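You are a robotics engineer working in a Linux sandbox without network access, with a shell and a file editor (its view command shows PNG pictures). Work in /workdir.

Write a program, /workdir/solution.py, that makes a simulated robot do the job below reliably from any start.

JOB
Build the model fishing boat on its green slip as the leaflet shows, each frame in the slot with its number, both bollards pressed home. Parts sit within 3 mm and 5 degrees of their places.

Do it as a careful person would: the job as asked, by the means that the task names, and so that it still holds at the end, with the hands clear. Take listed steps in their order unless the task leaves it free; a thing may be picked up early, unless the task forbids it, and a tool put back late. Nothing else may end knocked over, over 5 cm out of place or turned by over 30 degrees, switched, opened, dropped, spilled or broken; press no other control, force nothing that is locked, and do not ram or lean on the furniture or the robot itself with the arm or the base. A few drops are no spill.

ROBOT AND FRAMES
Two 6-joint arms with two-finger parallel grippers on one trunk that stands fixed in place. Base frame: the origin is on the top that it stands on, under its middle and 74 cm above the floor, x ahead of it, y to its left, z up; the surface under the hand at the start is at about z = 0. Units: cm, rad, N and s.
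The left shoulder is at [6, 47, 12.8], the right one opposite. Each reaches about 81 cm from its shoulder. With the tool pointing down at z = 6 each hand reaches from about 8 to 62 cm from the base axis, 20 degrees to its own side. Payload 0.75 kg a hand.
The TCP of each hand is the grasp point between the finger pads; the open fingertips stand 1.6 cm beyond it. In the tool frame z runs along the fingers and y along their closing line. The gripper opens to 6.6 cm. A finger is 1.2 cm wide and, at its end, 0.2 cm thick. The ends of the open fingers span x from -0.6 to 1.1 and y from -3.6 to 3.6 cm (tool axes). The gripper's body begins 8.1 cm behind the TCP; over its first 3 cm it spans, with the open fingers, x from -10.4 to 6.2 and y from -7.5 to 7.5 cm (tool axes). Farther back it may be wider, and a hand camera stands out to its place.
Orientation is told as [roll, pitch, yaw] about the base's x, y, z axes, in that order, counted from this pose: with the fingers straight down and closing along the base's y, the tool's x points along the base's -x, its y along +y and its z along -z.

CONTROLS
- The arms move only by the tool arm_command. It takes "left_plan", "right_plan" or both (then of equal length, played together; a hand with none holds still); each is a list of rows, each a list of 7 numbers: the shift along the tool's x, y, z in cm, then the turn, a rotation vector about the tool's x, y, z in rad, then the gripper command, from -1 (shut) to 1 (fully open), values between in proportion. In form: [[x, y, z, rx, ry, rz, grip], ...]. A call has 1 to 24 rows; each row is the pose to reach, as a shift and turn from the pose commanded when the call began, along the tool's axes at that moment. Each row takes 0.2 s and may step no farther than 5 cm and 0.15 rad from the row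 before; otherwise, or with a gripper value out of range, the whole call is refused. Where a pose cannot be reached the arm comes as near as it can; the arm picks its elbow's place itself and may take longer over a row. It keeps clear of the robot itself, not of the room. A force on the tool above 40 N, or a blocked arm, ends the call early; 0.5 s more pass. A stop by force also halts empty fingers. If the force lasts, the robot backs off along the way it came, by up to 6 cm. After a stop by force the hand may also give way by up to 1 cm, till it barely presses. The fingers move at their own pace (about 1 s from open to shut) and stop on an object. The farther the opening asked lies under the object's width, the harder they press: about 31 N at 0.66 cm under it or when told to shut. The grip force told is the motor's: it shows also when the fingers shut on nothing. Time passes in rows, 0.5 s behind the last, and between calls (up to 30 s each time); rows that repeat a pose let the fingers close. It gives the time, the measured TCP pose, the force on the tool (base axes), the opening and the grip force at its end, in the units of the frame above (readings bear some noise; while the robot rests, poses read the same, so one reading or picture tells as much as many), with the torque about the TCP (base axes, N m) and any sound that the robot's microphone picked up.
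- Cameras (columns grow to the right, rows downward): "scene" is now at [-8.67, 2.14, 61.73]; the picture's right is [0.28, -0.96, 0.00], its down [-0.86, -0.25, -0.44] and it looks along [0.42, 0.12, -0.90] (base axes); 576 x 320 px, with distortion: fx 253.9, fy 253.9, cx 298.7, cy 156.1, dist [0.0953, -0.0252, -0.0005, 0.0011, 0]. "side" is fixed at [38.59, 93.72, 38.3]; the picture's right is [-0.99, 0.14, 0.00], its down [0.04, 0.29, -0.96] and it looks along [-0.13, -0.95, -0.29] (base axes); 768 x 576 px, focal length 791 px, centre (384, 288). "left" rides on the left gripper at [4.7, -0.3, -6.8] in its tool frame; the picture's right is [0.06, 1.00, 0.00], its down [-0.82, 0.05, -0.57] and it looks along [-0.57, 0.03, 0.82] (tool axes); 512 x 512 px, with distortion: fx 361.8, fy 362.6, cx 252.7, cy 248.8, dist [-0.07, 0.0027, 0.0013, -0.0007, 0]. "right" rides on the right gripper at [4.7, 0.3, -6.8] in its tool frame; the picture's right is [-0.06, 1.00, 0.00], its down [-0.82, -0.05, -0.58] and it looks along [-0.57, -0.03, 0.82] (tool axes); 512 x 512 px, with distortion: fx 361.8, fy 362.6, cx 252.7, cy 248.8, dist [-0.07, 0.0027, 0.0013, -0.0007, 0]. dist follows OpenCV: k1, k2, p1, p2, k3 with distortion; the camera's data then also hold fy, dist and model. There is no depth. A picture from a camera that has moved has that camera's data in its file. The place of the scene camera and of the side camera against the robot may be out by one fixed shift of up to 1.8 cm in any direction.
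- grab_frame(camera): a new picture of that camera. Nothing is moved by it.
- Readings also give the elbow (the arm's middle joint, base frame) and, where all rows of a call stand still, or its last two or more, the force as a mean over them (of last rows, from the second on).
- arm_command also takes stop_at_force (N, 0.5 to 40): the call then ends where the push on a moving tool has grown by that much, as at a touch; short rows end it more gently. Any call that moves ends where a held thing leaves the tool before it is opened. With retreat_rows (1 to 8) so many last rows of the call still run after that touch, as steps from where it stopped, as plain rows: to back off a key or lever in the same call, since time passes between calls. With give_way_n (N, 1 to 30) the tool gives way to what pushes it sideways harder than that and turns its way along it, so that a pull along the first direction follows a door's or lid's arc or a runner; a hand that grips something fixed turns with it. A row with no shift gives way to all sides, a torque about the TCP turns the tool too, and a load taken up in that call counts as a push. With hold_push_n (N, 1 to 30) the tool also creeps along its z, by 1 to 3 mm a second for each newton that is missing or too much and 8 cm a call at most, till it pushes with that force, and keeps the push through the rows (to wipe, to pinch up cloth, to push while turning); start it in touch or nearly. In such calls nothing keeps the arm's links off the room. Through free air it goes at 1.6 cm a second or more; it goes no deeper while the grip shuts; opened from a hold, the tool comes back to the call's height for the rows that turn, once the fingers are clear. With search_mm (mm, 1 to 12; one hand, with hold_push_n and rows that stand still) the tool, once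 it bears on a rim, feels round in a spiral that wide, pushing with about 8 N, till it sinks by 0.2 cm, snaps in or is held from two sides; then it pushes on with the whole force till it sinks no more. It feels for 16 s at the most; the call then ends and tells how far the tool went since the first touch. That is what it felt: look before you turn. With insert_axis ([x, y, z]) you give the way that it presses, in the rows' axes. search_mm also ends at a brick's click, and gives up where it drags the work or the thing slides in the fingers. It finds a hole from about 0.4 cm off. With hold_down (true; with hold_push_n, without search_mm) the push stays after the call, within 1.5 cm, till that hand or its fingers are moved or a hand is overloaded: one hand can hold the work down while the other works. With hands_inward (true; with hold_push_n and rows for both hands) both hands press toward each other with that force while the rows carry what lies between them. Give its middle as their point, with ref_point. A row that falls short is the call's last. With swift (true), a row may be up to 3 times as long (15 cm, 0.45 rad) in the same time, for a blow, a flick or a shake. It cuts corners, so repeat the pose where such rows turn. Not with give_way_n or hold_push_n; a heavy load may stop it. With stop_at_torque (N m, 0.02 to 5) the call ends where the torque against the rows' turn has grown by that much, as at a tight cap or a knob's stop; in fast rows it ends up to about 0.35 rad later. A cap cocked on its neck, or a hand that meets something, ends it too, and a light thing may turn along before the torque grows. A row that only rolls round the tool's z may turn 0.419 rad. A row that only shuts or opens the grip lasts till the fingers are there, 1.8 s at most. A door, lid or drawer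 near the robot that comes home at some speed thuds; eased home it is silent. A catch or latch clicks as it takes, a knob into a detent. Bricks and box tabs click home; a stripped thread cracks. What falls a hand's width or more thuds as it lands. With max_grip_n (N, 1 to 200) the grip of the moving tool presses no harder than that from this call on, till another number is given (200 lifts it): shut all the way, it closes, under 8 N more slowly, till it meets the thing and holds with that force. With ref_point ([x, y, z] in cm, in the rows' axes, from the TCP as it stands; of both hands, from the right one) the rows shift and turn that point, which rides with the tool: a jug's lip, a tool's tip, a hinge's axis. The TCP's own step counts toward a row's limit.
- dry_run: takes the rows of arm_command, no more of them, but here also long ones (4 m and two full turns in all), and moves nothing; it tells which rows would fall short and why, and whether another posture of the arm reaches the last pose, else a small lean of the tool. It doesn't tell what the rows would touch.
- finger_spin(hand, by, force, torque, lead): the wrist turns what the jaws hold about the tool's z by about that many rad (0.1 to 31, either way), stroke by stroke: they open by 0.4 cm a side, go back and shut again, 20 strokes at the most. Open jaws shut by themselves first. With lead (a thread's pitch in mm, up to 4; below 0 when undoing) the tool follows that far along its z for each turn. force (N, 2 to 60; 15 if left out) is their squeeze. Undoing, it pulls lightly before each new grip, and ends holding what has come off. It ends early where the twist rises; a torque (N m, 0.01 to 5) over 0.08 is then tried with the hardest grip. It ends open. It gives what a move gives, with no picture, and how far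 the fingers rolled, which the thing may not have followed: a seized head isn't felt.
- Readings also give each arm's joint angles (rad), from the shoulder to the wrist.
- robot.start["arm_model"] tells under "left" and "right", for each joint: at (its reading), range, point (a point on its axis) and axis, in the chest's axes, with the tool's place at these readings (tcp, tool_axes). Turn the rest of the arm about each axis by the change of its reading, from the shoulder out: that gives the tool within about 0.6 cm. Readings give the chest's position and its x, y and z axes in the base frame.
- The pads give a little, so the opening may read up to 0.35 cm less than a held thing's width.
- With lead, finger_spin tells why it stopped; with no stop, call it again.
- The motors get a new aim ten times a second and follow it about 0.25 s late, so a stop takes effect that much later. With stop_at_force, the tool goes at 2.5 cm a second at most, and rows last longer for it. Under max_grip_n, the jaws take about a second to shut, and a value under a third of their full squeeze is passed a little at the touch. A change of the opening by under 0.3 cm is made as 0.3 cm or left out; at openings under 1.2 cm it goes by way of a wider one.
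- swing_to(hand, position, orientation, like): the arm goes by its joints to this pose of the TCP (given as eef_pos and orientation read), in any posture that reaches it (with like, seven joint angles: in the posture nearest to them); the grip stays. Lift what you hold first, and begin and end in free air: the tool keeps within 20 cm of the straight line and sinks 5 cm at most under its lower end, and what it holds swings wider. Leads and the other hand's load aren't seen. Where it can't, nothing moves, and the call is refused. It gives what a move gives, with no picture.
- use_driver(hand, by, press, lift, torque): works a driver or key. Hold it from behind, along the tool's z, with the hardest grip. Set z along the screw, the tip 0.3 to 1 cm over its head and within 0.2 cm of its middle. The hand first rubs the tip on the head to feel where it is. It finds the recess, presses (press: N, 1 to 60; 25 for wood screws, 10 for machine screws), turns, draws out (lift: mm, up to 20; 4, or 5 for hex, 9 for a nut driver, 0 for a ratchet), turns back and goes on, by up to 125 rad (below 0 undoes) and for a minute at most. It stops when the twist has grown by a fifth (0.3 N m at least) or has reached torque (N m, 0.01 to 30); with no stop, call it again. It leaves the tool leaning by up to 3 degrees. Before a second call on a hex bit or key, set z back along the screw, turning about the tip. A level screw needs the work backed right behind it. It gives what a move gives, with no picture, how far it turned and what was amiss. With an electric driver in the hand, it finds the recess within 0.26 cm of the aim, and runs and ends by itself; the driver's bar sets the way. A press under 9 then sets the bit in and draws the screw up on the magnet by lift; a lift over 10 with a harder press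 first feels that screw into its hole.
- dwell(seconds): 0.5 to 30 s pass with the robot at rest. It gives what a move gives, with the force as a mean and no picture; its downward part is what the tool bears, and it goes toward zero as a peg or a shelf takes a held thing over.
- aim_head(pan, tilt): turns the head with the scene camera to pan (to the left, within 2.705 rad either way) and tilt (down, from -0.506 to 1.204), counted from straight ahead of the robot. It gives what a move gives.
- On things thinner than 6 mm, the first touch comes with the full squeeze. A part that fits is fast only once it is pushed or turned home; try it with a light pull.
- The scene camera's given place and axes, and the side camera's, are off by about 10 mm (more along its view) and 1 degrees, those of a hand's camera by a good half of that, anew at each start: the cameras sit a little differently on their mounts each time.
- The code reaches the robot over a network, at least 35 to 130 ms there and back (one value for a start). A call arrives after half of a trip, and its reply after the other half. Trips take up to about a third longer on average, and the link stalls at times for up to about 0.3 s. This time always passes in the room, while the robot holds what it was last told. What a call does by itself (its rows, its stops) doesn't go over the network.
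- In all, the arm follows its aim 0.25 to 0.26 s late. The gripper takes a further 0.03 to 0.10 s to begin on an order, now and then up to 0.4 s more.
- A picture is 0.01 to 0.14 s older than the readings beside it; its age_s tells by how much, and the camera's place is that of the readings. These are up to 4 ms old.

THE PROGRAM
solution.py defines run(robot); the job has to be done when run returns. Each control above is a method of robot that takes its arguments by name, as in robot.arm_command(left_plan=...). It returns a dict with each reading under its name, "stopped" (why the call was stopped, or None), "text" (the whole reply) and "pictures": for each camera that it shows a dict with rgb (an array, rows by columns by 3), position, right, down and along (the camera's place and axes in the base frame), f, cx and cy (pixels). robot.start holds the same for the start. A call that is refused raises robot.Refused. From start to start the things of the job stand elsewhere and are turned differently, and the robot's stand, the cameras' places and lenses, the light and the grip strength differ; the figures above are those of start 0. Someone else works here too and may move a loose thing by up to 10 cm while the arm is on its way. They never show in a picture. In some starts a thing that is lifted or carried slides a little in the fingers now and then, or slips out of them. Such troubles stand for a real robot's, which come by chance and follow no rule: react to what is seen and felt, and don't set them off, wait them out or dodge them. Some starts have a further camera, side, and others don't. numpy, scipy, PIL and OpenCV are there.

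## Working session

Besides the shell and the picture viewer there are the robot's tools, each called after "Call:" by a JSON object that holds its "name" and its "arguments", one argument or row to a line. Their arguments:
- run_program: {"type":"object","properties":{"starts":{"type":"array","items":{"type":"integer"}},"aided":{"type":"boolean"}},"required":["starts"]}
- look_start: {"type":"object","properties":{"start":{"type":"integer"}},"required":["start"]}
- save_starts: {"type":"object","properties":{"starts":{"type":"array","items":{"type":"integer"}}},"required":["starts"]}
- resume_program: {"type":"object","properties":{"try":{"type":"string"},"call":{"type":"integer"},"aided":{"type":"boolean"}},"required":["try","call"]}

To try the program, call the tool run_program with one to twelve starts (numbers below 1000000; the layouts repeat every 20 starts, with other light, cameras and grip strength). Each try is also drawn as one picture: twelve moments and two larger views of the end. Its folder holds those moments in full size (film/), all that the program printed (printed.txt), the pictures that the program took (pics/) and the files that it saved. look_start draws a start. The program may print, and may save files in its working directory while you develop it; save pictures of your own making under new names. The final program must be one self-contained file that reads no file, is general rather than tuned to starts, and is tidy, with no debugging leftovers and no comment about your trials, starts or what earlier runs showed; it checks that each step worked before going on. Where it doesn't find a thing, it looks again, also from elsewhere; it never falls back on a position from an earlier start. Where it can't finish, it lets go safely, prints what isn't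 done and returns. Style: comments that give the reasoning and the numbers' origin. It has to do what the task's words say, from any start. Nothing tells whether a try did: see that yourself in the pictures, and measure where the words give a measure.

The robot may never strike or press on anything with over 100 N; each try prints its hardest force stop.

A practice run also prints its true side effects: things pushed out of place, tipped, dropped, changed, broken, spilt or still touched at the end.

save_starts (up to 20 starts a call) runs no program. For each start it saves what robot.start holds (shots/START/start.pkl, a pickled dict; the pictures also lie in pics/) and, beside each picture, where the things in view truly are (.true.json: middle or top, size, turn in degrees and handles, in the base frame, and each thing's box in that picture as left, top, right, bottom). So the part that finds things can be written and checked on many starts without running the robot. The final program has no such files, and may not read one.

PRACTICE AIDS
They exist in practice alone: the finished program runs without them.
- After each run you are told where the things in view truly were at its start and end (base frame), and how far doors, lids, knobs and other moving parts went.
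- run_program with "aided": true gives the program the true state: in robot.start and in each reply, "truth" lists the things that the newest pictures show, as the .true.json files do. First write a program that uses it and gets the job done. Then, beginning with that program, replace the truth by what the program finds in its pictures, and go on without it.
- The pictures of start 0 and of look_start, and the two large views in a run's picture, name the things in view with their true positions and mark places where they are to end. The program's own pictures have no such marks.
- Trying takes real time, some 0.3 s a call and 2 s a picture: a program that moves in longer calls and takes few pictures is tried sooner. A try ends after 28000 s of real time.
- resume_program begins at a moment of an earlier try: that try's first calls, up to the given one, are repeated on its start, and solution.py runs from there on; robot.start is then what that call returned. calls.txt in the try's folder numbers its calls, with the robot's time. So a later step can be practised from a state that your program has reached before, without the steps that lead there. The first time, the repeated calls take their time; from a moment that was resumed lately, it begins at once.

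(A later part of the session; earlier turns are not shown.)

View /workdir/v/a.png

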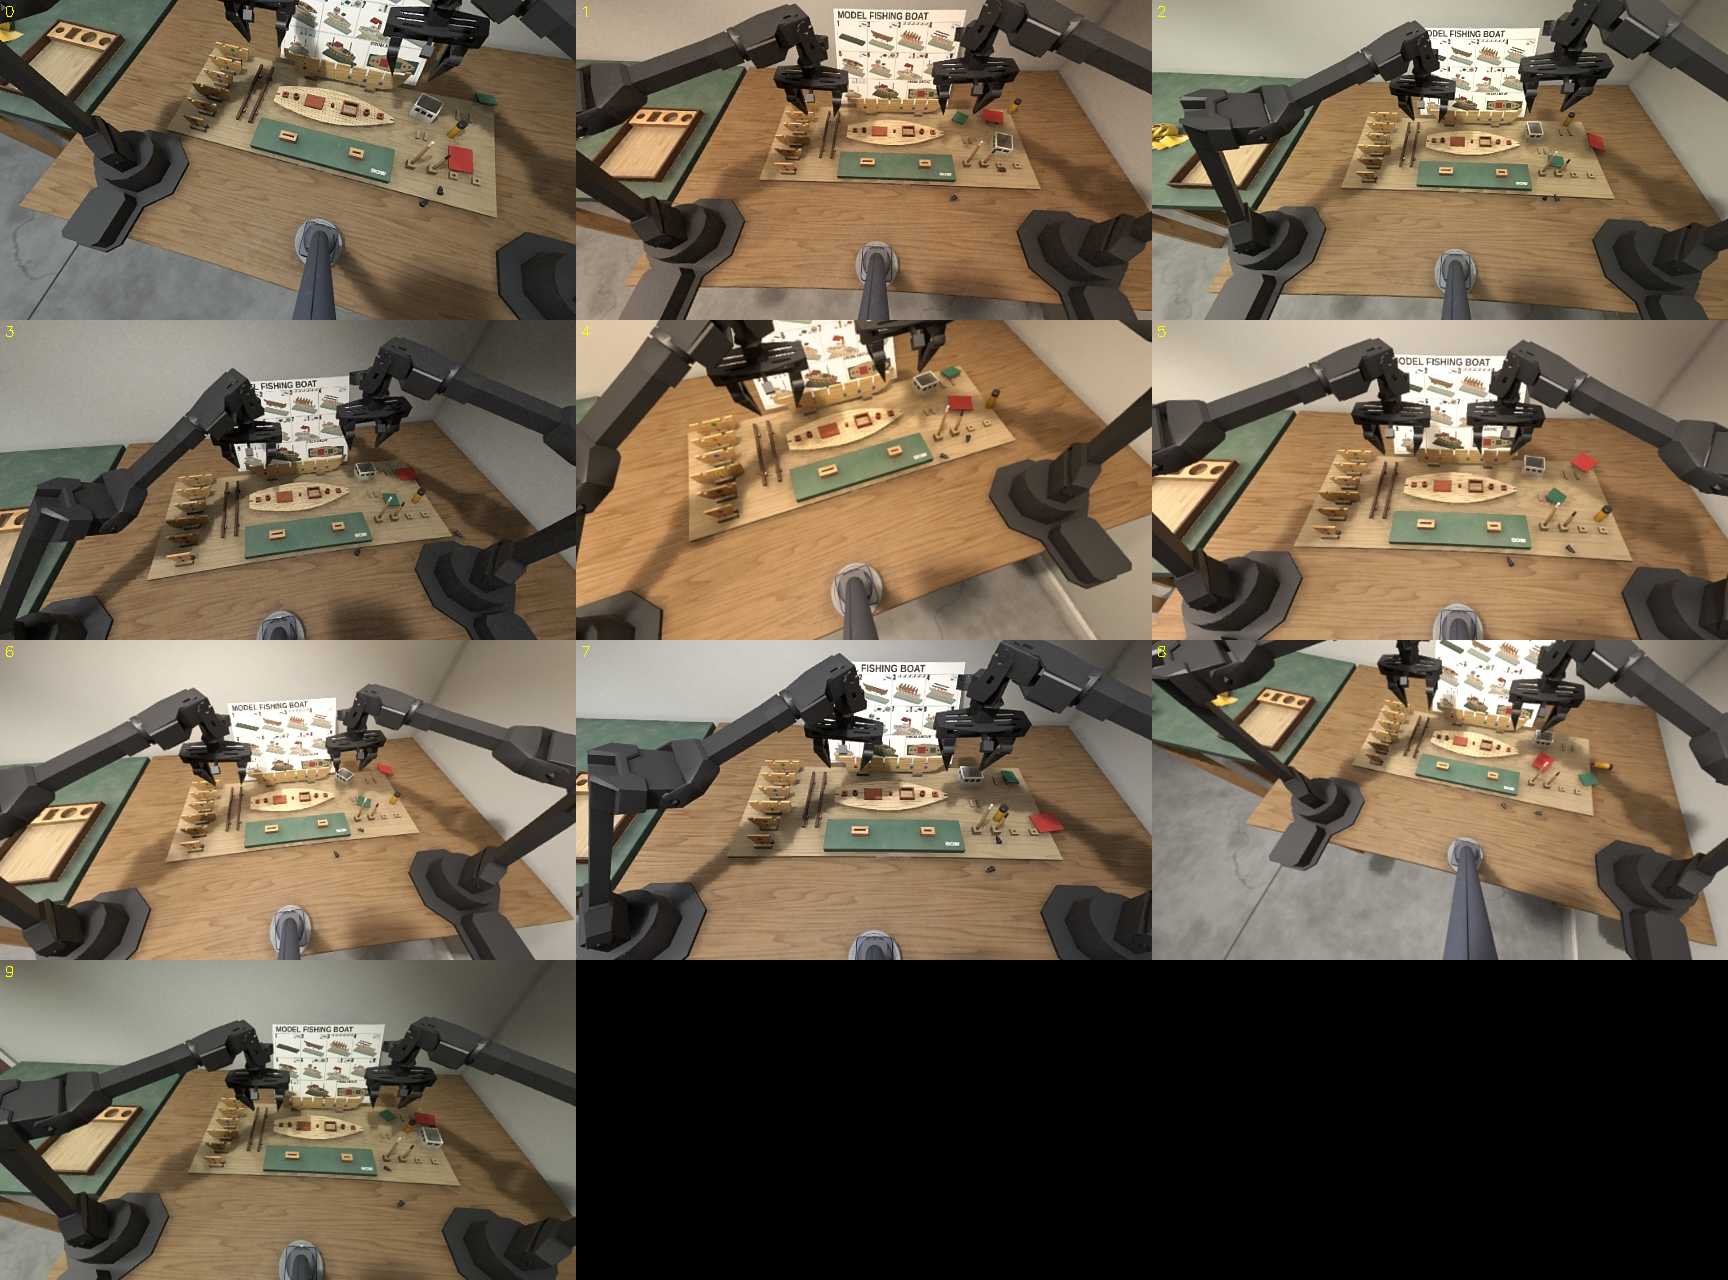

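View /workdir/v/c.png

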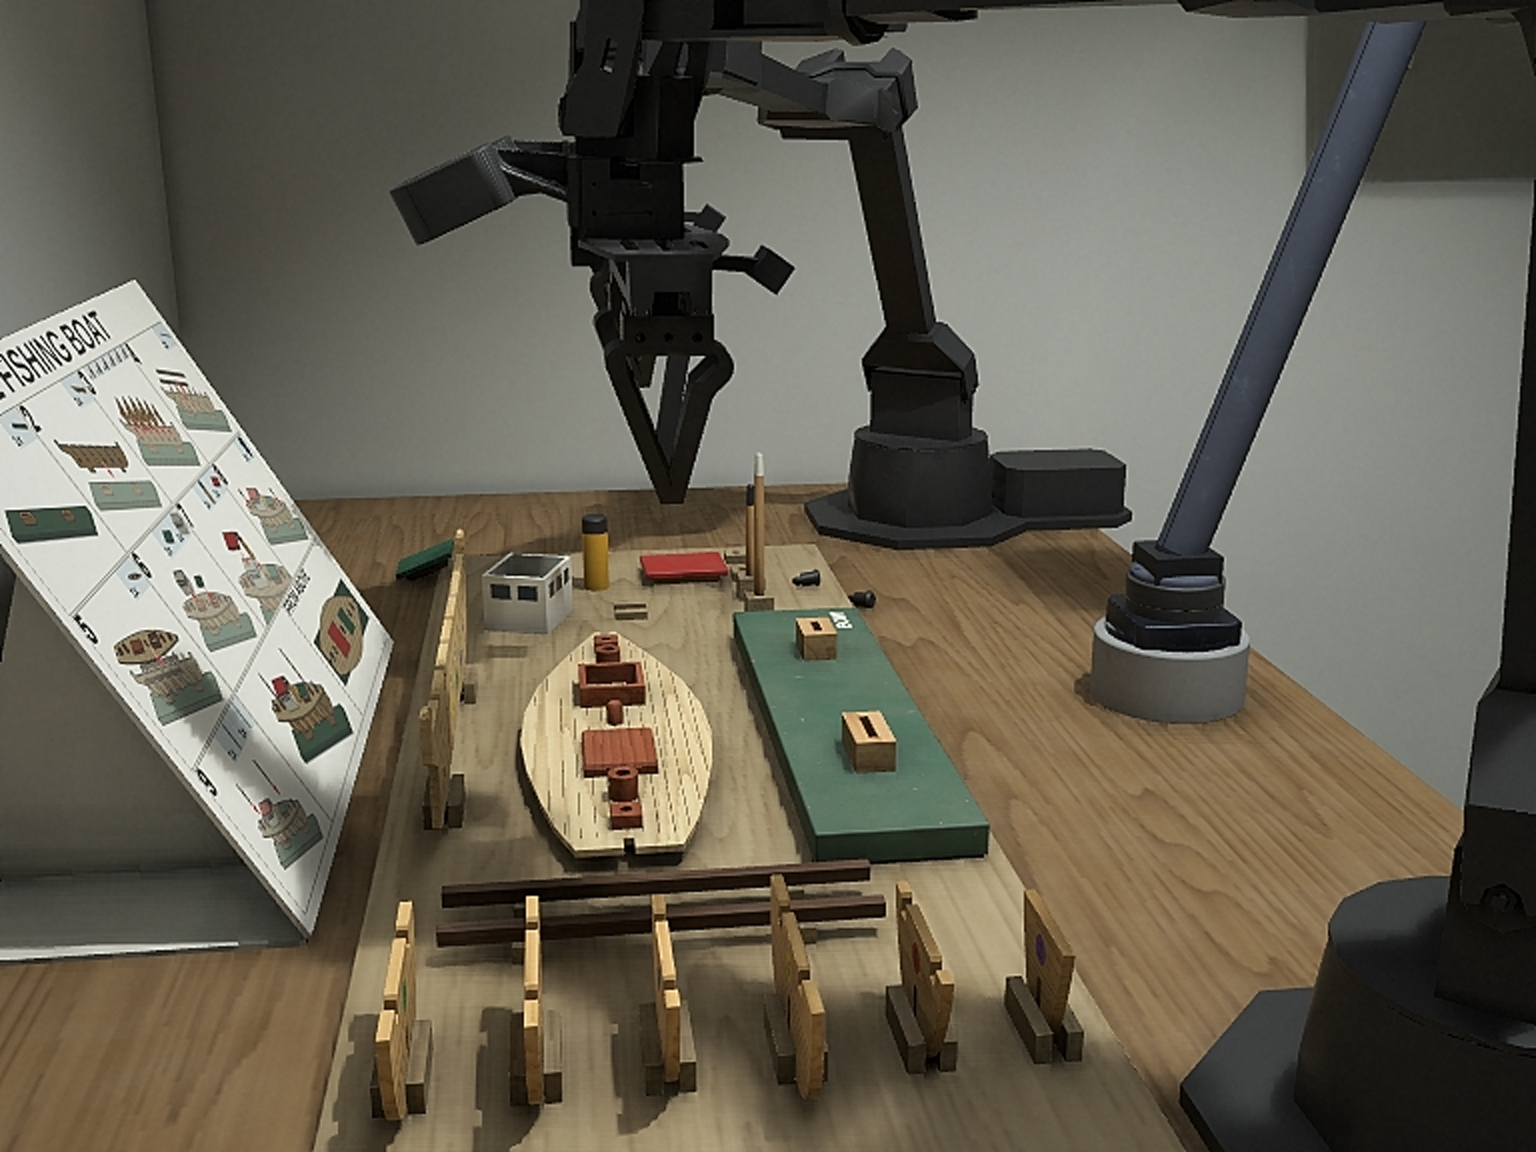

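```bash
cd /workdir; python3 -c "
import json,glob,pickle
T={}
for i in range(20):
    d={}
    for f in glob.glob(f'shots/{i}/pics/*.true.json'):
        for t in json.load(open(f))['things']:
            n=t['name']
            if n=='deck stringer' or 'boll' in n: n+=str(t['centre'])
            d[n]=t
    T[i]=d
    s=pickle.load(open(f'shots/{i}/start.pkl','rb'))
    print('==',i,list(s['pictures']),s['left_eef_pos'],s['right_eef_pos'],s['chest position'],s['arm_model']['left']['point'][0])
    print('  '+' | '.join(f\"{n.replace(' dot frame','').replace('boat ','').split('[')[0]} {t['centre']} {t['yaw']:.0f}/{t['tilt']}\" for n,t in d.items()))
"

```

```text
== 0 ['scene', 'right', 'left', 'side'] [35.13, 22.68, 22.39] [34.06, -8.65, 22.17] [0.01, 0.01, 12.82] [6.0, 47.0, -4.8]
  keel [46.3, 4.9, 5.4] -90/0 | red [25.7, 38.5, 3.5] 0/0 | orange [41.3, 38.5, 3.5] 0/0 | yellow [30.9, 38.5, 3.5] 0/0 | green [46.5, 38.5, 3.5] 0/0 | blue [36.1, 38.5, 3.5] 0/0 | purple [20.5, 38.5, 3.5] 0/0 | deck stringer [35.5, 25.8, 2.2] 0/0 | deck stringer [35.5, 29.4, 2.2] 0/0 | deck [36.7, 5.0, 2.7] -90/0 | white wheelhouse [42.0, -19.1, 3.0] -109/0 | wheelhouse roof [29.7, -28.7, 1.5] 3/0 | hatch cover [50.5, -34.6, 1.2] 1/21 | funnel [36.8, -26.6, 3.8] -56/0 | tall mast [25.0, -17.5, 7.2] -90/0 | short mast [25.0, -22.5, 5.4] -90/0
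== 1 ['scene', 'right', 'left', 'side'] [31.9, 15.14, 22.33] [30.72, -17.34, 25.08] [0.0, -0.01, 12.81] [6.0, 47.0, -4.8]
  keel [51.3, -5.1, 5.4] -90/0 | red [30.7, 28.5, 3.5] 0/0 | orange [46.3, 28.5, 3.5] 0/0 | yellow [35.9, 28.5, 3.5] 0/0 | green [51.5, 28.5, 3.5] 0/0 | blue [41.1, 28.5, 3.5] 0/0 | purple [25.5, 28.5, 3.5] 0/0 | deck stringer [40.5, 15.8, 2.2] 0/0 | deck stringer [40.5, 19.4, 2.2] 0/0 | deck [41.7, -5.0, 2.7] -90/0 | white wheelhouse [36.7, -38.8, 3.0] -14/0 | wheelhouse roof [49.5, -39.6, 2.1] -105/0 | hatch cover [49.2, -28.6, 1.5] 146/0 | funnel [52.9, -46.9, 3.8] 30/0 | tall mast [30.0, -27.5, 7.2] -90/0 | short mast [30.0, -32.5, 5.4] -90/0
== 2 ['scene', 'right', 'left', 'side'] [34.06, 9.14, 22.21] [29.86, -18.93, 30.21] [0.0, 0.0, 12.8] [6.0, 47.0, -4.8]
  keel [51.3, -5.1, 5.4] -90/0 | red [30.7, 28.5, 3.5] 0/0 | orange [46.3, 28.5, 3.5] 0/0 | yellow [35.9, 28.5, 3.5] 0/0 | green [51.5, 28.5, 3.5] 0/0 | blue [41.1, 28.5, 3.5] 0/0 | purple [25.5, 28.5, 3.5] 0/0 | deck stringer [40.5, 15.8, 2.2] 0/0 | deck stringer [40.5, 19.4, 2.2] 0/0 | deck [41.7, -5.0, 2.7] -90/0 | white wheelhouse [46.8, -27.2, 3.0] 0/0 | wheelhouse roof [43.9, -48.4, 1.2] -11/14 | hatch cover [34.7, -32.8, 1.5] 83/0 | funnel [52.5, -40.7, 3.8] 44/0 | tall mast [30.0, -27.5, 7.2] -90/0 | short mast [30.0, -32.5, 5.4] -90/0
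== 3 ['scene', 'right', 'left', 'side'] [35.03, 3.58, 22.07] [33.49, -24.98, 26.36] [0.0, 0.01, 12.8] [6.0, 47.0, -4.8]
  keel [46.3, -10.1, 5.4] -90/0 | red [25.7, 23.5, 3.5] 0/0 | orange [41.3, 23.5, 3.5] 0/0 | yellow [30.9, 23.5, 3.5] 0/0 | green [46.5, 23.5, 3.5] 0/0 | blue [36.1, 23.5, 3.5] 0/0 | purple [20.5, 23.5, 3.5] 0/0 | deck stringer [35.5, 10.8, 2.2] 0/0 | deck stringer [35.5, 14.4, 2.2] 0/0 | deck [36.7, -10.0, 2.7] -90/0 | white wheelhouse [43.5, -34.5, 3.0] -90/0 | wheelhouse roof [41.3, -49.7, 1.5] 90/0 | hatch cover [31.3, -39.3, 1.5] 171/0 | funnel [30.3, -47.1, 3.8] 175/0 | tall mast [25.0, -32.5, 7.2] -90/0 | short mast [25.0, -37.5, 5.4] -90/0
== 4 ['scene', 'right', 'left', 'side'] [34.92, 4.57, 22.16] [29.44, -19.59, 28.2] [0.01, -0.0, 12.8] [6.0, 47.0, -4.8]
  keel [51.3, -10.1, 5.4] -90/0 | red [30.7, 23.5, 3.5] 0/0 | orange [46.3, 23.5, 3.5] 0/0 | yellow [35.9, 23.5, 3.5] 0/0 | green [51.5, 23.5, 3.5] 0/0 | blue [41.1, 23.5, 3.5] 0/0 | purple [25.5, 23.5, 3.5] 0/0 | deck stringer [40.5, 10.8, 2.2] 0/0 | deck stringer [40.5, 14.4, 2.2] 0/0 | deck [41.7, -10.0, 2.7] -90/0 | white wheelhouse [48.4, -36.6, 3.0] 98/0 | wheelhouse roof [39.0, -43.9, 1.5] -112/0 | hatch cover [51.5, -46.9, 1.8] 100/14 | funnel [35.5, -51.4, 3.8] 80/0 | tall mast [30.0, -32.5, 7.2] -90/0 | short mast [30.0, -37.5, 5.4] -90/0
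== 5 ['scene', 'right', 'left', 'side'] [32.37, 14.1, 22.32] [34.17, -8.23, 22.2] [-0.01, -0.0, 12.79] [6.0, 47.0, -4.8]
  keel [46.3, -0.1, 5.4] -90/0 | red [25.7, 33.5, 3.5] 0/0 | orange [41.3, 33.5, 3.5] 0/0 | yellow [30.9, 33.5, 3.5] 0/0 | green [46.5, 33.5, 3.5] 0/0 | blue [36.1, 33.5, 3.5] 0/0 | purple [20.5, 33.5, 3.5] 0/0 | deck stringer [35.5, 20.8, 2.2] 0/0 | deck stringer [35.5, 24.4, 2.2] 0/0 | deck [36.7, 0.0, 2.7] -90/0 | white wheelhouse [45.0, -22.7, 3.0] -99/0 | wheelhouse roof [48.4, -39.5, 1.5] 132/0 | hatch cover [34.5, -27.7, 1.8] 140/9 | funnel [28.4, -37.5, 3.8] -1/0 | tall mast [25.0, -22.5, 7.2] -90/0 | short mast [25.0, -27.5, 5.4] -90/0
== 6 ['scene', 'right', 'left', 'side'] [32.67, 13.41, 24.34] [35.56, -21.79, 22.43] [-0.02, -0.0, 12.81] [6.0, 47.0, -4.8]
  keel [51.3, -5.1, 5.4] -90/0 | red [30.7, 28.5, 3.5] 0/0 | orange [46.3, 28.5, 3.5] 0/0 | yellow [35.9, 28.5, 3.5] 0/0 | green [51.5, 28.5, 3.5] 0/0 | blue [41.1, 28.5, 3.5] 0/0 | purple [25.5, 28.5, 3.5] 0/0 | deck stringer [40.5, 15.8, 2.2] 0/0 | deck stringer [40.5, 19.4, 2.2] 0/0 | deck [41.7, -5.0, 2.7] -90/0 | white wheelhouse [50.3, -27.9, 3.0] -143/0 | wheelhouse roof [54.1, -47.8, 1.3] 77/15 | hatch cover [37.0, -32.4, 1.5] -113/0 | funnel [35.9, -43.3, 3.8] 0/0 | tall mast [30.0, -27.5, 7.2] -90/0 | short mast [30.0, -32.5, 5.4] -90/0
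== 7 ['scene', 'right', 'left', 'side'] [34.63, 6.48, 22.17] [30.52, -17.86, 26.69] [0.01, -0.01, 12.79] [6.0, 47.0, -4.8]
  keel [51.3, -5.1, 5.4] -90/0 | red [30.7, 28.5, 3.5] 0/0 | orange [46.3, 28.5, 3.5] 0/0 | yellow [35.9, 28.5, 3.5] 0/0 | green [51.5, 28.5, 3.5] 0/0 | blue [41.1, 28.5, 3.5] 0/0 | purple [25.5, 28.5, 3.5] 0/0 | deck stringer [40.5, 15.8, 2.2] 0/0 | deck stringer [40.5, 19.4, 2.2] 0/0 | deck [41.7, -5.0, 2.7] -90/0 | white wheelhouse [48.5, -29.5, 3.0] -90/0 | wheelhouse roof [32.7, -46.5, 1.5] 99/0 | hatch cover [49.1, -42.0, 2.0] 11/17 | funnel [34.2, -34.3, 3.8] 48/0 | tall mast [30.0, -27.5, 7.2] -90/0 | short mast [30.0, -32.5, 5.4] -90/0
== 8 ['scene', 'right', 'left', 'side'] [35.27, 22.36, 22.39] [33.83, -9.43, 22.17] [0.0, -0.01, 12.79] [6.0, 47.0, -4.8]
  keel [51.3, 4.9, 5.4] -90/0 | red [30.7, 38.5, 3.5] 0/0 | orange [46.3, 38.5, 3.5] 0/0 | yellow [35.9, 38.5, 3.5] 0/0 | green [51.5, 38.5, 3.5] 0/0 | blue [41.1, 38.5, 3.5] 0/0 | purple [25.5, 38.5, 3.5] 0/0 | deck stringer [40.5, 25.8, 2.2] 0/0 | deck stringer [40.5, 29.4, 2.2] 0/0 | deck [41.7, 5.0, 2.7] -90/0 | white wheelhouse [48.5, -19.5, 3.0] -90/0 | wheelhouse roof [39.0, -20.6, 2.1] -27/0 | hatch cover [35.4, -35.5, 1.5] 113/0 | funnel [42.7, -40.7, 1.0] -176/90 | tall mast [30.0, -17.5, 7.2] -90/0 | short mast [30.0, -22.5, 5.4] -90/0
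== 9 ['scene', 'right', 'left', 'side'] [33.23, 12.1, 22.3] [35.25, -22.36, 22.36] [0.0, 0.01, 12.8] [6.0, 47.0, -4.8]
  keel [51.3, -5.1, 5.4] -90/0 | red [30.7, 28.5, 3.5] 0/0 | orange [46.3, 28.5, 3.5] 0/0 | yellow [35.9, 28.5, 3.5] 0/0 | green [51.5, 28.5, 3.5] 0/0 | blue [41.1, 28.5, 3.5] 0/0 | purple [25.5, 28.5, 3.5] 0/0 | deck stringer [40.5, 15.8, 2.2] 0/0 | deck stringer [40.5, 19.4, 2.2] 0/0 | deck [41.7, -5.0, 2.7] -90/0 | white wheelhouse [37.9, -43.1, 3.0] -6/0 | wheelhouse roof [47.7, -45.7, 1.5] 76/0 | hatch cover [49.1, -32.4, 1.5] 31/0 | funnel [42.2, -37.7, 3.8] 74/0 | tall mast [30.0, -27.5, 7.2] -90/0 | short mast [30.0, -32.5, 5.4] -90/0
== 10 ['scene', 'right', 'left', 'side'] [33.56, 10.9, 22.23] [31.4, -15.98, 22.36] [-0.01, 0.0, 12.81] [6.0, 47.0, -4.8]
  keel [51.3, -5.1, 5.4] -90/0 | red [30.7, 28.5, 3.5] 0/0 | orange [46.3, 28.5, 3.5] 0/0 | yellow [35.9, 28.5, 3.5] 0/0 | green [51.5, 28.5, 3.5] 0/0 | blue [41.1, 28.5, 3.5] 0/0 | purple [25.5, 28.5, 3.5] 0/0 | deck stringer [40.5, 15.8, 2.2] 0/0 | deck stringer [40.5, 19.4, 2.2] 0/0 | deck [41.7, -5.0, 2.7] -90/0 | white wheelhouse [39.5, -46.1, 3.0] 144/0 | wheelhouse roof [50.8, -44.8, 1.5] 154/0 | hatch cover [37.5, -32.7, 1.5] 2/0 | funnel [49.4, -27.3, 3.8] 134/0 | tall mast [30.0, -27.5, 7.2] -90/0 | short mast [30.0, -32.5, 5.4] -90/0
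== 11 ['scene', 'right', 'left', 'side'] [32.72, 13.37, 24.34] [31.92, -14.81, 22.34] [-0.01, 0.0, 12.81] [6.0, 47.0, -4.8]
  keel [51.3, -5.1, 5.4] -90/0 | red [30.7, 28.5, 3.5] 0/0 | orange [46.3, 28.5, 3.5] 0/0 | yellow [35.9, 28.5, 3.5] 0/0 | green [51.5, 28.5, 3.5] 0/0 | blue [41.1, 28.5, 3.5] 0/0 | purple [25.5, 28.5, 3.5] 0/0 | deck stringer [40.5, 15.8, 2.2] 0/0 | deck stringer [40.5, 19.4, 2.2] 0/0 | deck [41.7, -5.0, 2.7] -90/0 | white wheelhouse [40.3, -40.8, 3.0] -78/0 | wheelhouse roof [53.2, -48.2, 1.1] 1/17 | hatch cover [52.2, -29.8, 1.5] 127/0 | funnel [41.7, -50.0, 1.0] -5/90 | tall mast [30.0, -27.5, 7.2] -90/0 | short mast [30.0, -32.5, 5.4] -90/0
== 12 ['scene', 'right', 'left', 'side'] [34.91, 4.96, 22.1] [29.77, -19.06, 26.43] [0.01, 0.01, 12.82] [6.0, 47.0, -4.8]
  keel [51.3, -5.1, 5.4] -90/0 | red [30.7, 28.5, 3.5] 0/0 | orange [46.3, 28.5, 3.5] 0/0 | yellow [35.9, 28.5, 3.5] 0/0 | green [51.5, 28.5, 3.5] 0/0 | blue [41.1, 28.5, 3.5] 0/0 | purple [25.5, 28.5, 3.5] 0/0 | deck stringer [40.5, 15.8, 2.2] 0/0 | deck stringer [40.5, 19.4, 2.2] 0/0 | deck [41.7, -5.0, 2.7] -90/0 | white wheelhouse [52.1, -30.6, 3.0] 178/0 | wheelhouse roof [52.7, -47.6, 1.4] 71/15 | hatch cover [36.1, -45.1, 1.5] -81/0 | funnel [33.9, -27.3, 3.8] 156/0 | tall mast [30.0, -27.5, 7.2] -90/0 | short mast [30.0, -32.5, 5.4] -90/0
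== 13 ['scene', 'right', 'left', 'side'] [31.68, 15.69, 26.45] [27.95, -6.69, 26.67] [-0.01, 0.01, 12.77] [6.0, 47.0, -4.8]
  keel [51.3, -0.1, 5.4] -90/0 | red [30.7, 33.5, 3.5] 0/0 | orange [46.3, 33.5, 3.5] 0/0 | yellow [35.9, 33.5, 3.5] 0/0 | green [51.5, 33.5, 3.5] 0/0 | blue [41.1, 33.5, 3.5] 0/0 | purple [25.5, 33.5, 3.5] 0/0 | deck stringer [40.5, 20.8, 2.2] 0/0 | deck stringer [40.5, 24.4, 2.2] 0/0 | deck [41.7, 0.0, 2.7] -90/0 | white wheelhouse [46.0, -24.9, 3.0] -15/0 | wheelhouse roof [39.4, -43.0, 1.3] 100/14 | hatch cover [36.7, -28.7, 1.5] 41/0 | funnel [53.0, -45.4, 1.0] -179/90 | tall mast [30.0, -22.5, 7.2] -90/0 | short mast [30.0, -27.5, 5.4] -90/0
== 14 ['scene', 'right', 'left', 'side'] [35.04, 3.94, 22.52] [42.67, -38.6, 24.9] [0.01, -0.01, 12.8] [6.0, 47.0, -4.8]
  keel [51.3, -10.1, 5.4] -90/0 | red [30.7, 23.5, 3.5] 0/0 | orange [46.3, 23.5, 3.5] 0/0 | yellow [35.9, 23.5, 3.5] 0/0 | green [51.5, 23.5, 3.5] 0/0 | blue [41.1, 23.5, 3.5] 0/0 | purple [25.5, 23.5, 3.5] 0/0 | deck stringer [40.5, 10.8, 2.2] 0/0 | deck stringer [40.5, 14.4, 2.2] 0/0 | deck [41.7, -10.0, 2.7] -90/0 | white wheelhouse [51.2, -35.2, 3.0] -154/0 | wheelhouse roof [43.0, -51.8, 1.5] 51/0 | hatch cover [36.7, -38.0, 1.5] 149/0 | funnel [43.7, -33.2, 3.8] -128/0 | tall mast [30.0, -32.5, 7.2] -90/0 | short mast [30.0, -37.5, 5.4] -90/0
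== 15 ['scene', 'right', 'left', 'side'] [32.12, 14.66, 22.35] [33.54, -10.43, 22.23] [-0.01, -0.02, 12.81] [6.0, 47.0, -4.8]
  keel [46.3, 4.9, 5.4] -90/0 | red [25.7, 38.5, 3.5] 0/0 | orange [41.3, 38.5, 3.5] 0/0 | yellow [30.9, 38.5, 3.5] 0/0 | green [46.5, 38.5, 3.5] 0/0 | blue [36.1, 38.5, 3.5] 0/0 | purple [20.5, 38.5, 3.5] 0/0 | deck stringer [35.5, 25.8, 2.2] 0/0 | deck stringer [35.5, 29.4, 2.2] 0/0 | deck [36.7, 5.0, 2.7] -90/0 | white wheelhouse [44.5, -22.9, 3.0] 8/0 | wheelhouse roof [44.4, -35.5, 1.5] -61/0 | hatch cover [34.5, -19.5, 2.1] -90/0 | funnel [32.4, -31.3, 3.8] -166/0 | tall mast [25.0, -17.5, 7.2] -90/0 | short mast [25.0, -22.5, 5.4] -90/0
== 16 ['scene', 'right', 'left', 'side'] [33.37, 11.75, 26.04] [32.45, -13.68, 22.29] [0.01, 0.01, 12.81] [6.0, 47.0, -4.8]
  keel [51.3, -5.1, 5.4] -90/0 | red [30.7, 28.5, 3.5] 0/0 | orange [46.3, 28.5, 3.5] 0/0 | yellow [35.9, 28.5, 3.5] 0/0 | green [51.5, 28.5, 3.5] 0/0 | blue [41.1, 28.5, 3.5] 0/0 | purple [25.5, 28.5, 3.5] 0/0 | deck stringer [40.5, 15.8, 2.2] 0/0 | deck stringer [40.5, 19.4, 2.2] 0/0 | deck [41.7, -5.0, 2.7] -90/0 | white wheelhouse [52.6, -35.7, 3.0] -147/0 | wheelhouse roof [46.7, -45.5, 1.5] 140/0 | hatch cover [41.2, -33.1, 1.5] 21/0 | funnel [34.2, -30.3, 3.8] -87/0 | tall mast [30.0, -27.5, 7.2] -90/0 | short mast [30.0, -32.5, 5.4] -90/0
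== 17 ['scene', 'right', 'left', 'side'] [32.28, 14.38, 22.29] [27.67, -7.82, 26.69] [0.01, 0.01, 12.8] [6.0, 47.0, -4.8]
  keel [51.3, 4.9, 5.4] -90/0 | red [30.7, 38.5, 3.5] 0/0 | orange [46.3, 38.5, 3.5] 0/0 | yellow [35.9, 38.5, 3.5] 0/0 | green [51.5, 38.5, 3.5] 0/0 | blue [41.1, 38.5, 3.5] 0/0 | purple [25.5, 38.5, 3.5] 0/0 | deck stringer [40.5, 25.8, 2.2] 0/0 | deck stringer [40.5, 29.4, 2.2] 0/0 | deck [41.7, 5.0, 2.7] -90/0 | white wheelhouse [46.9, -36.6, 3.0] -164/0 | wheelhouse roof [47.3, -27.1, 2.0] -166/17 | hatch cover [39.5, -34.9, 1.5] -91/0 | funnel [34.5, -22.4, 3.8] 104/0 | tall mast [30.0, -17.5, 7.2] -90/0 | short mast [30.0, -22.5, 5.4] -90/0
== 18 ['scene', 'right', 'left', 'side'] [34.89, 5.01, 22.12] [29.19, -19.99, 30.8] [0.01, -0.01, 12.8] [6.0, 47.0, -4.8]
  keel [46.3, -5.1, 5.4] -90/0 | red [25.7, 28.5, 3.5] 0/0 | orange [41.3, 28.5, 3.5] 0/0 | yellow [30.9, 28.5, 3.5] 0/0 | green [46.5, 28.5, 3.5] 0/0 | blue [36.1, 28.5, 3.5] 0/0 | purple [20.5, 28.5, 3.5] 0/0 | deck stringer [35.5, 15.8, 2.2] 0/0 | deck stringer [35.5, 19.4, 2.2] 0/0 | deck [36.7, -5.0, 2.7] -90/0 | white wheelhouse [46.5, -27.2, 3.0] 174/0 | wheelhouse roof [30.9, -32.9, 1.8] 75/7 | hatch cover [30.9, -42.7, 1.5] -88/0 | funnel [28.9, -50.1, 1.0] 7/90 | tall mast [25.0, -27.5, 7.2] -90/0 | short mast [25.0, -32.5, 5.4] -90/0
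== 19 ['scene', 'right', 'left', 'side'] [31.43, 16.31, 27.73] [32.5, -13.58, 22.3] [0.01, -0.01, 12.79] [6.0, 47.0, -4.8]
  keel [51.3, 4.9, 5.4] -90/0 | red [30.7, 38.5, 3.5] 0/0 | orange [46.3, 38.5, 3.5] 0/0 | yellow [35.9, 38.5, 3.5] 0/0 | green [51.5, 38.5, 3.5] 0/0 | blue [41.1, 38.5, 3.5] 0/0 | purple [25.5, 38.5, 3.5] 0/0 | deck stringer [40.5, 25.8, 2.2] 0/0 | deck stringer [40.5, 29.4, 2.2] 0/0 | deck [44.1, 4.7, 2.7] -90/0 | white wheelhouse [48.5, -19.5, 3.0] -90/0 | wheelhouse roof [41.0, -17.6, 2.0] 7/13 | hatch cover [41.0, -36.9, 1.5] -132/0 | funnel [41.6, -23.4, 3.8] -164/0 | tall mast [30.0, -17.5, 7.2] -90/0 | short mast [30.0, -22.5, 5.4] -90/0
```

View /workdir/v/b.png

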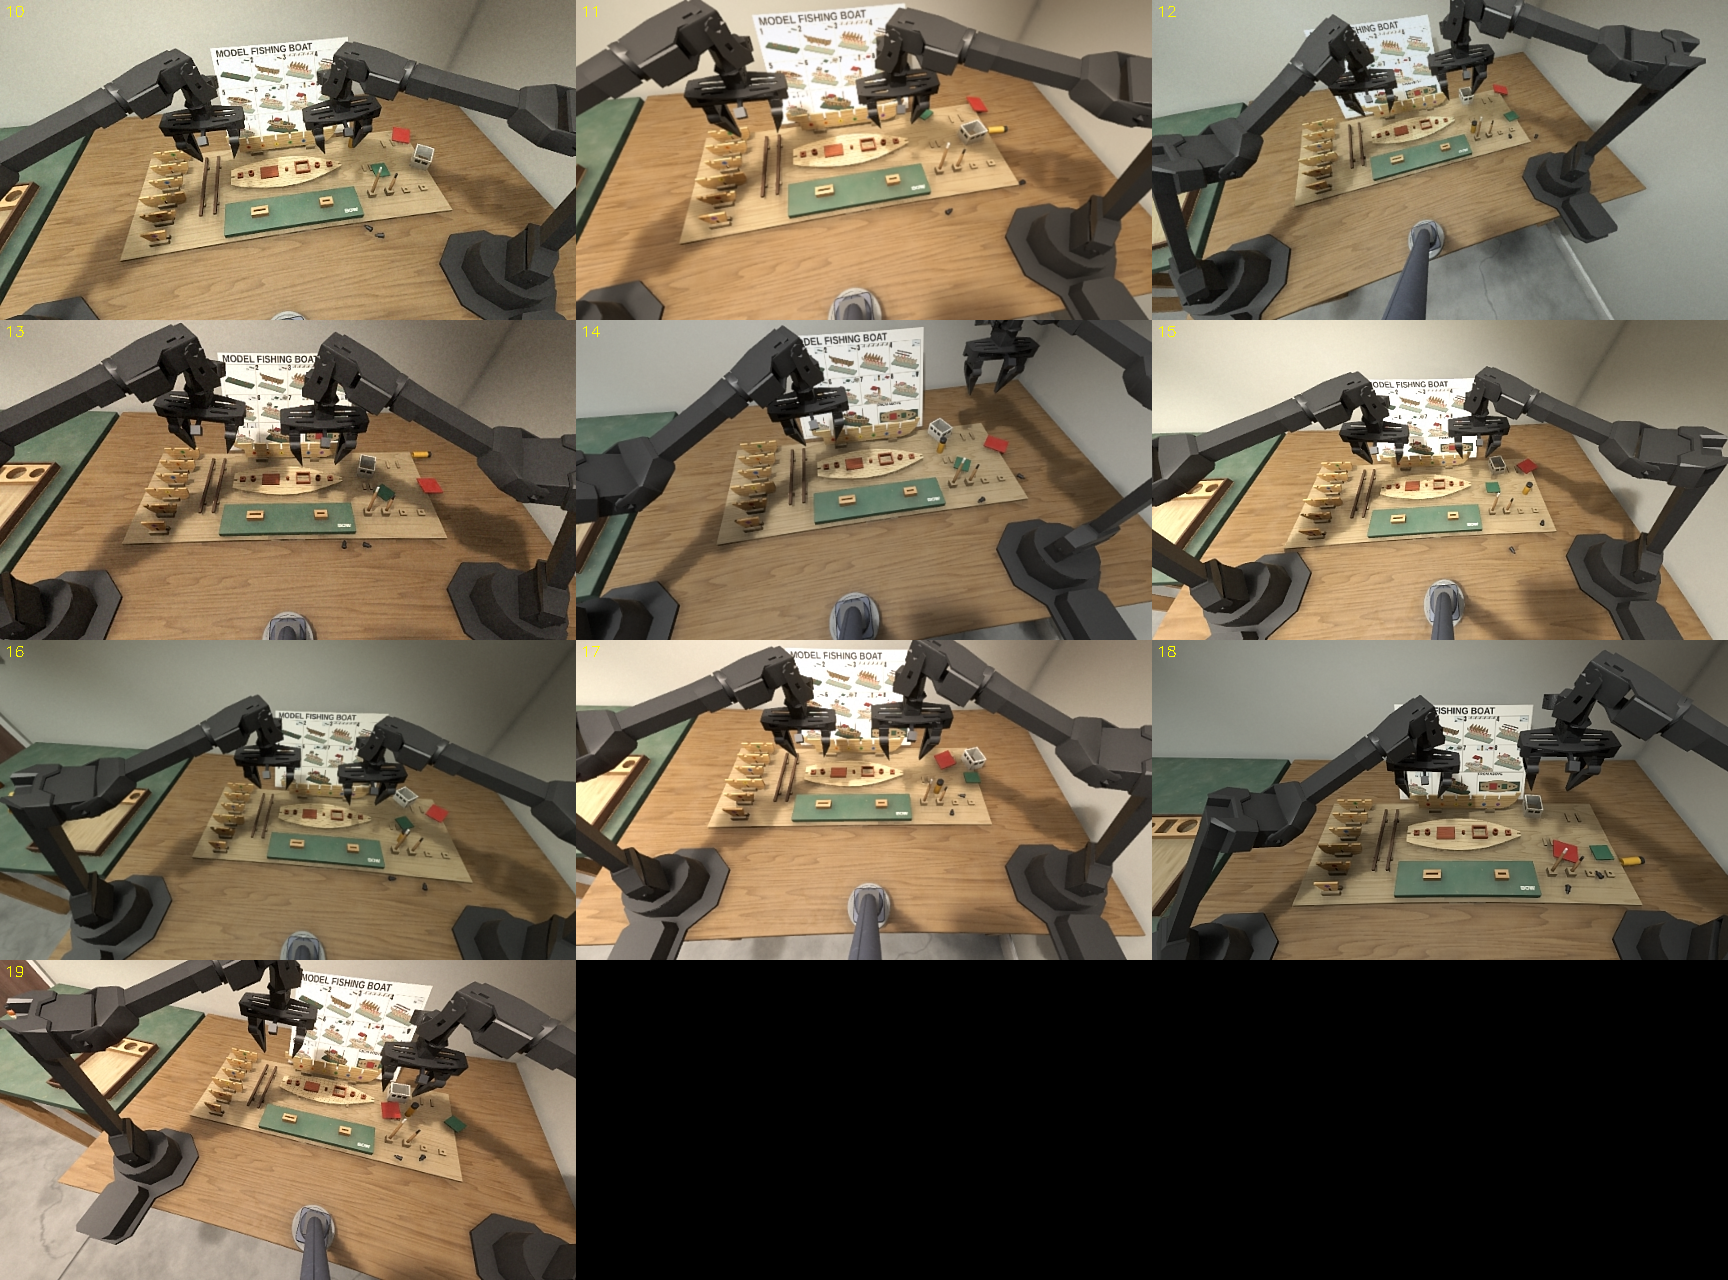

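```bash
cd /workdir; cat > base0.py <<'EOF'
import numpy as np, pickle, time, os, sys
from scipy.spatial.transform import Rotation as Rot
R0=np.diag([-1.,1.,-1.])
def rpy(r,p,y): return Rot.from_euler('xyz',[r,p,y]).as_matrix()@R0
class Arm:
    def __init__(s,robot,hand):
        s.r=robot; s.h=hand; s.last=robot.start
        s.p=np.array(robot.start[hand+'_eef_pos']); s.R=rpy(*robot.start[hand+'_orientation']); s.g=1.0
    def meas(s): return np.array(s.last[s.h+'_eef_pos']), rpy(*s.last[s.h+'_orientation'])
    def go(s,p,R=None,g=None,step=3.0,rstep=0.12,hold=0,**kw):
        p=np.array(p,float); R=s.R if R is None else R
        if g is not None: s.g=g
        while True:
            d=s.R.T@(p-s.p); w=Rot.from_matrix(s.R.T@R).as_rotvec()
            n=max(1,int(np.ceil(max(np.linalg.norm(d)/step,np.linalg.norm(w)/rstep))))
            m=min(n,24-hold)
            rows=[list(d*k/n)+list(w*k/n)+[s.g] for k in range(1,m+1)]
            if m==n: rows+=[rows[-1]]*hold
            s.last=s.r.arm_command(**{s.h+'_plan':[[float(x) for x in r] for r in rows]},**kw)
            s.p=s.p+s.R@d*m/n; s.R=s.R@Rot.from_rotvec(w*m/n).as_matrix()
            if s.last['stopped']: print('STOPPED',s.last['stopped']); return s.last
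            if m==n: return s.last
LOG=[]
def snap(robot,cam,tag=''):
    r=robot.grab_frame(camera=cam); LOG.append((tag,cam,dict(r))); return r
def dump(): pickle.dump(LOG,open('log.pkl','wb'))
EOF
cat > e1.py <<'EOF'
def run(robot):
    print(os.getcwd(), os.listdir('.'), os.path.exists('/workdir/base0.py'), sys.version, os.cpu_count())
    print([a for a in dir(robot) if not a.startswith('_')])
    L=Arm(robot,'left'); Rr=Arm(robot,'right')
    t=time.time(); r=L.go([30,35,25],rpy(0,0,0)); print(time.time()-t, r.keys(), r['text'], list(r.get('pictures',{})))
    t=time.time(); r=snap(robot,'left'); print(time.time()-t, r.keys(), r['text'], list(r['pictures']))
    for p in ([36,5,30],[44,12,24],[44,-2,24],[52,12,32],[52,-2,32],[44,5,16]):
        r=Rr.go(p,rpy(0,-0.3,0)); print(p,r['right_eef_pos'],r['right_orientation'],r['right_contact_force'],r['t'])
        snap(robot,'right')
    print(r.get('truth'))
    r=robot.aim_head(pan=0.1,tilt=0.7); print(r['text'],list(r['pictures']))
    dump()
EOF
cat base0.py e1.py > solution.py
```

```text
(no output)
```

Call:
{"name": "run_program", "arguments": {
  "starts": [0],
  "aided": true
}}

```text
start 0: the program ran to its end; ended at 13 s after 15 calls; force stops 0; side effects: none; picture: runs/002_start0/film.png
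truly, at the start (base frame, cm): boat keel middle [46.3, 4.9, 5.4], turned -90.0 degrees; red dot frame middle [25.7, 38.5, 3.5], turned 0.0 degrees; orange dot frame middle [41.3, 38.5, 3.5], turned 0.0 degrees; yellow dot frame middle [30.9, 38.5, 3.5], turned 0.0 degrees; green dot frame middle [46.5, 38.5, 3.5], turned 0.0 degrees; blue dot frame middle [36.1, 38.5, 3.5], turned 0.0 degrees; purple dot frame middle [20.5, 38.5, 3.5], turned 0.0 degrees; deck stringer middle [35.5, 25.8, 2.2], turned 0.0 degrees; deck stringer middle [35.5, 29.4, 2.2], turned 0.0 degrees; boat deck middle [36.7, 5.0, 2.7], turned -90.0 degrees; white wheelhouse middle [42.0, -19.1, 3.0], turned -109.0 degrees; wheelhouse roof middle [29.7, -28.7, 1.5], turned 3.0 degrees; hatch cover middle [50.5, -34.6, 1.2], turned 1.0 degrees; boat funnel middle [36.8, -26.6, 3.8], turned -56.0 degrees; tall mast middle [25.0, -17.5, 7.2], turned -90.0 degrees; short mast middle [25.0, -22.5, 5.4], turned -90.0 degrees
truly, at the end (base frame, cm): boat keel middle [46.3, 4.9, 5.4], turned -90.0 degrees; red dot frame middle [25.7, 38.5, 3.5], turned 0.0 degrees; orange dot frame middle [41.3, 38.5, 3.5], turned 0.0 degrees; yellow dot frame middle [30.9, 38.5, 3.5], turned 0.0 degrees; green dot frame middle [46.5, 38.5, 3.5], turned 0.0 degrees; blue dot frame middle [36.1, 38.5, 3.5], turned 0.0 degrees; purple dot frame middle [20.5, 38.5, 3.5], turned 0.0 degrees; deck stringer middle [35.5, 25.8, 2.2], turned 0.0 degrees; deck stringer middle [35.5, 29.4, 2.2], turned 0.0 degrees; boat deck middle [36.7, 5.0, 2.7], turned -90.0 degrees; white wheelhouse middle [42.0, -19.1, 3.0], turned -109.0 degrees; wheelhouse roof middle [29.7, -28.7, 1.5], turned 3.0 degrees; hatch cover middle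 [50.5, -34.6, 1.2], turned 1.0 degrees; boat funnel middle [36.8, -26.6, 3.8], turned -56.0 degrees; tall mast middle [25.0, -17.5, 7.2], turned -90.0 degrees; short mast middle [25.0, -22.5, 5.4], turned -90.0 degrees
9.8, 5.2], 'yaw': 0.0, 'tilt': 0, 'foot_top_z': [0.9, 6.1]}, {'name': 'yellow dot frame', 'centre': [30.9, 38.5, 3.5], 'size': [0.5, 10.8, 5.2], 'yaw': 0.0, 'tilt': 0, 'foot_top_z': [0.9, 6.1]}, {'name': 'green dot frame', 'centre': [46.5, 38.5, 3.5], 'size': [0.5, 10.2, 5.2], 'yaw': 0.0, 'tilt': 0, 'foot_top_z': [0.9, 6.1]}, {'name': 'blue dot frame', 'centre': [36.1, 38.5, 3.5], 'size': [0.5, 8.6, 5.2], 'yaw': 0.0, 'tilt': 0, 'foot_top_z': [0.9, 6.1]}, {'name': 'purple dot frame', 'centre': [20.5, 38.5, 3.5], 'size': [0.5, 5.4, 5.2], 'yaw': 0.0, 'tilt': 0, 'foot_top_z': [0.9, 6.1]}, {'name': 'deck stringer', 'centre': [35.5, 25.8, 2.2], 'size': [20.4, 0.8, 0.8], 'yaw': 0.0, 'tilt': 0, 'foot_top_z': [1.8, 2.6]}, {'name': 'deck stringer', 'centre': [35.5, 29.4, 2.2], 'size': [20.4, 0.8, 0.8], 'yaw': 0.0, 'tilt': 0, 'foot_top_z': [1.8, 2.6]}, {'name': 'boat deck', 'centre': [36.7, 5.0, 2.7], 'size': [33.6, 11.2, 1.8], 'yaw': -90.0, 'tilt': 0, 'foot_top_z': [1.8, 3.6]}, {'name': 'white wheelhouse', 'centre': [42.0, -19.1, 3.0], 'size': [6.0, 4.8, 4.2], 'yaw': -109.0, 'tilt': 0, 'foot_top_z': [0.9, 5.1]}, {'name': 'wheelhouse roof', 'centre': [29.7, -28.7, 1.5], 'size': [6.6, 5.4, 1.2], 'yaw': 3.0, 'tilt': 0, 'foot_top_z': [0.9, 2.1]}, {'name': 'hatch cover', 'centre': [50.5, -34.6, 1.2], 'size': [4.8, 4.4, 1.2], 'yaw': 1.0, 'tilt': 21, 'foot_top_z': [-0.3, 2.6]}, {'name': 'boat funnel', 'centre': [36.8, -26.6, 3.8], 'size': [2.0, 2.0, 5.8], 'yaw': -56.0, 'tilt': 0, 'foot_top_z': [0.9, 6.7]}, {'name': 'tall mast', 'centre': [25.0, -17.5, 7.2], 'size': [0.8,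 0.8, 12.5], 'yaw': -90.0, 'tilt': 0, 'foot_top_z': [0.9, 13.4]}, {'name': 'short mast', 'centre': [25.0, -22.5, 5.4], 'size': [0.8, 0.8, 9.0], 'yaw': -90.0, 'tilt': 0, 'foot_top_z': [0.9, 9.9]}]
t: 12.7
left_eef_pos: [29.98, 34.87, 24.91]
left_orientation: [-0.003, -0.002, 0.005]
left_contact_force: [3.2, -2.3, 0.4]
left_moment: [-0.02, -0.02, 0.06]
left_width: 6.61
left_finger_force: 0.1
left_joint angles: [0.466, -0.298, 0.0, 1.813, 0.003, 1.625, 0.469]
left_elbow: [3.21, 48.38, 43.21]
right_eef_pos: [29.11, -16.85, 14.65]
right_orientation: [0.001, -0.113, 0.003]
right_contact_force: [0.7, 1.3, 2.3]
right_moment: [-0.08, 0.1, 0.08]
right_width: 6.61
right_finger_force: 0.0
right_joint angles: [0.965, 0.058, 0.0, 1.78, -0.098, 1.239, 0.99]
right_elbow: [10.38, -40.71, 42.4]
chest position: [0.01, 0.01, 12.82]
chest axes: [[1.0, 0.0, 0.0], [0.0, 1.0, 0.0], [0.0, 0.0, 1.0]]
head pan, tilt: [0.101, 0.7] []
```

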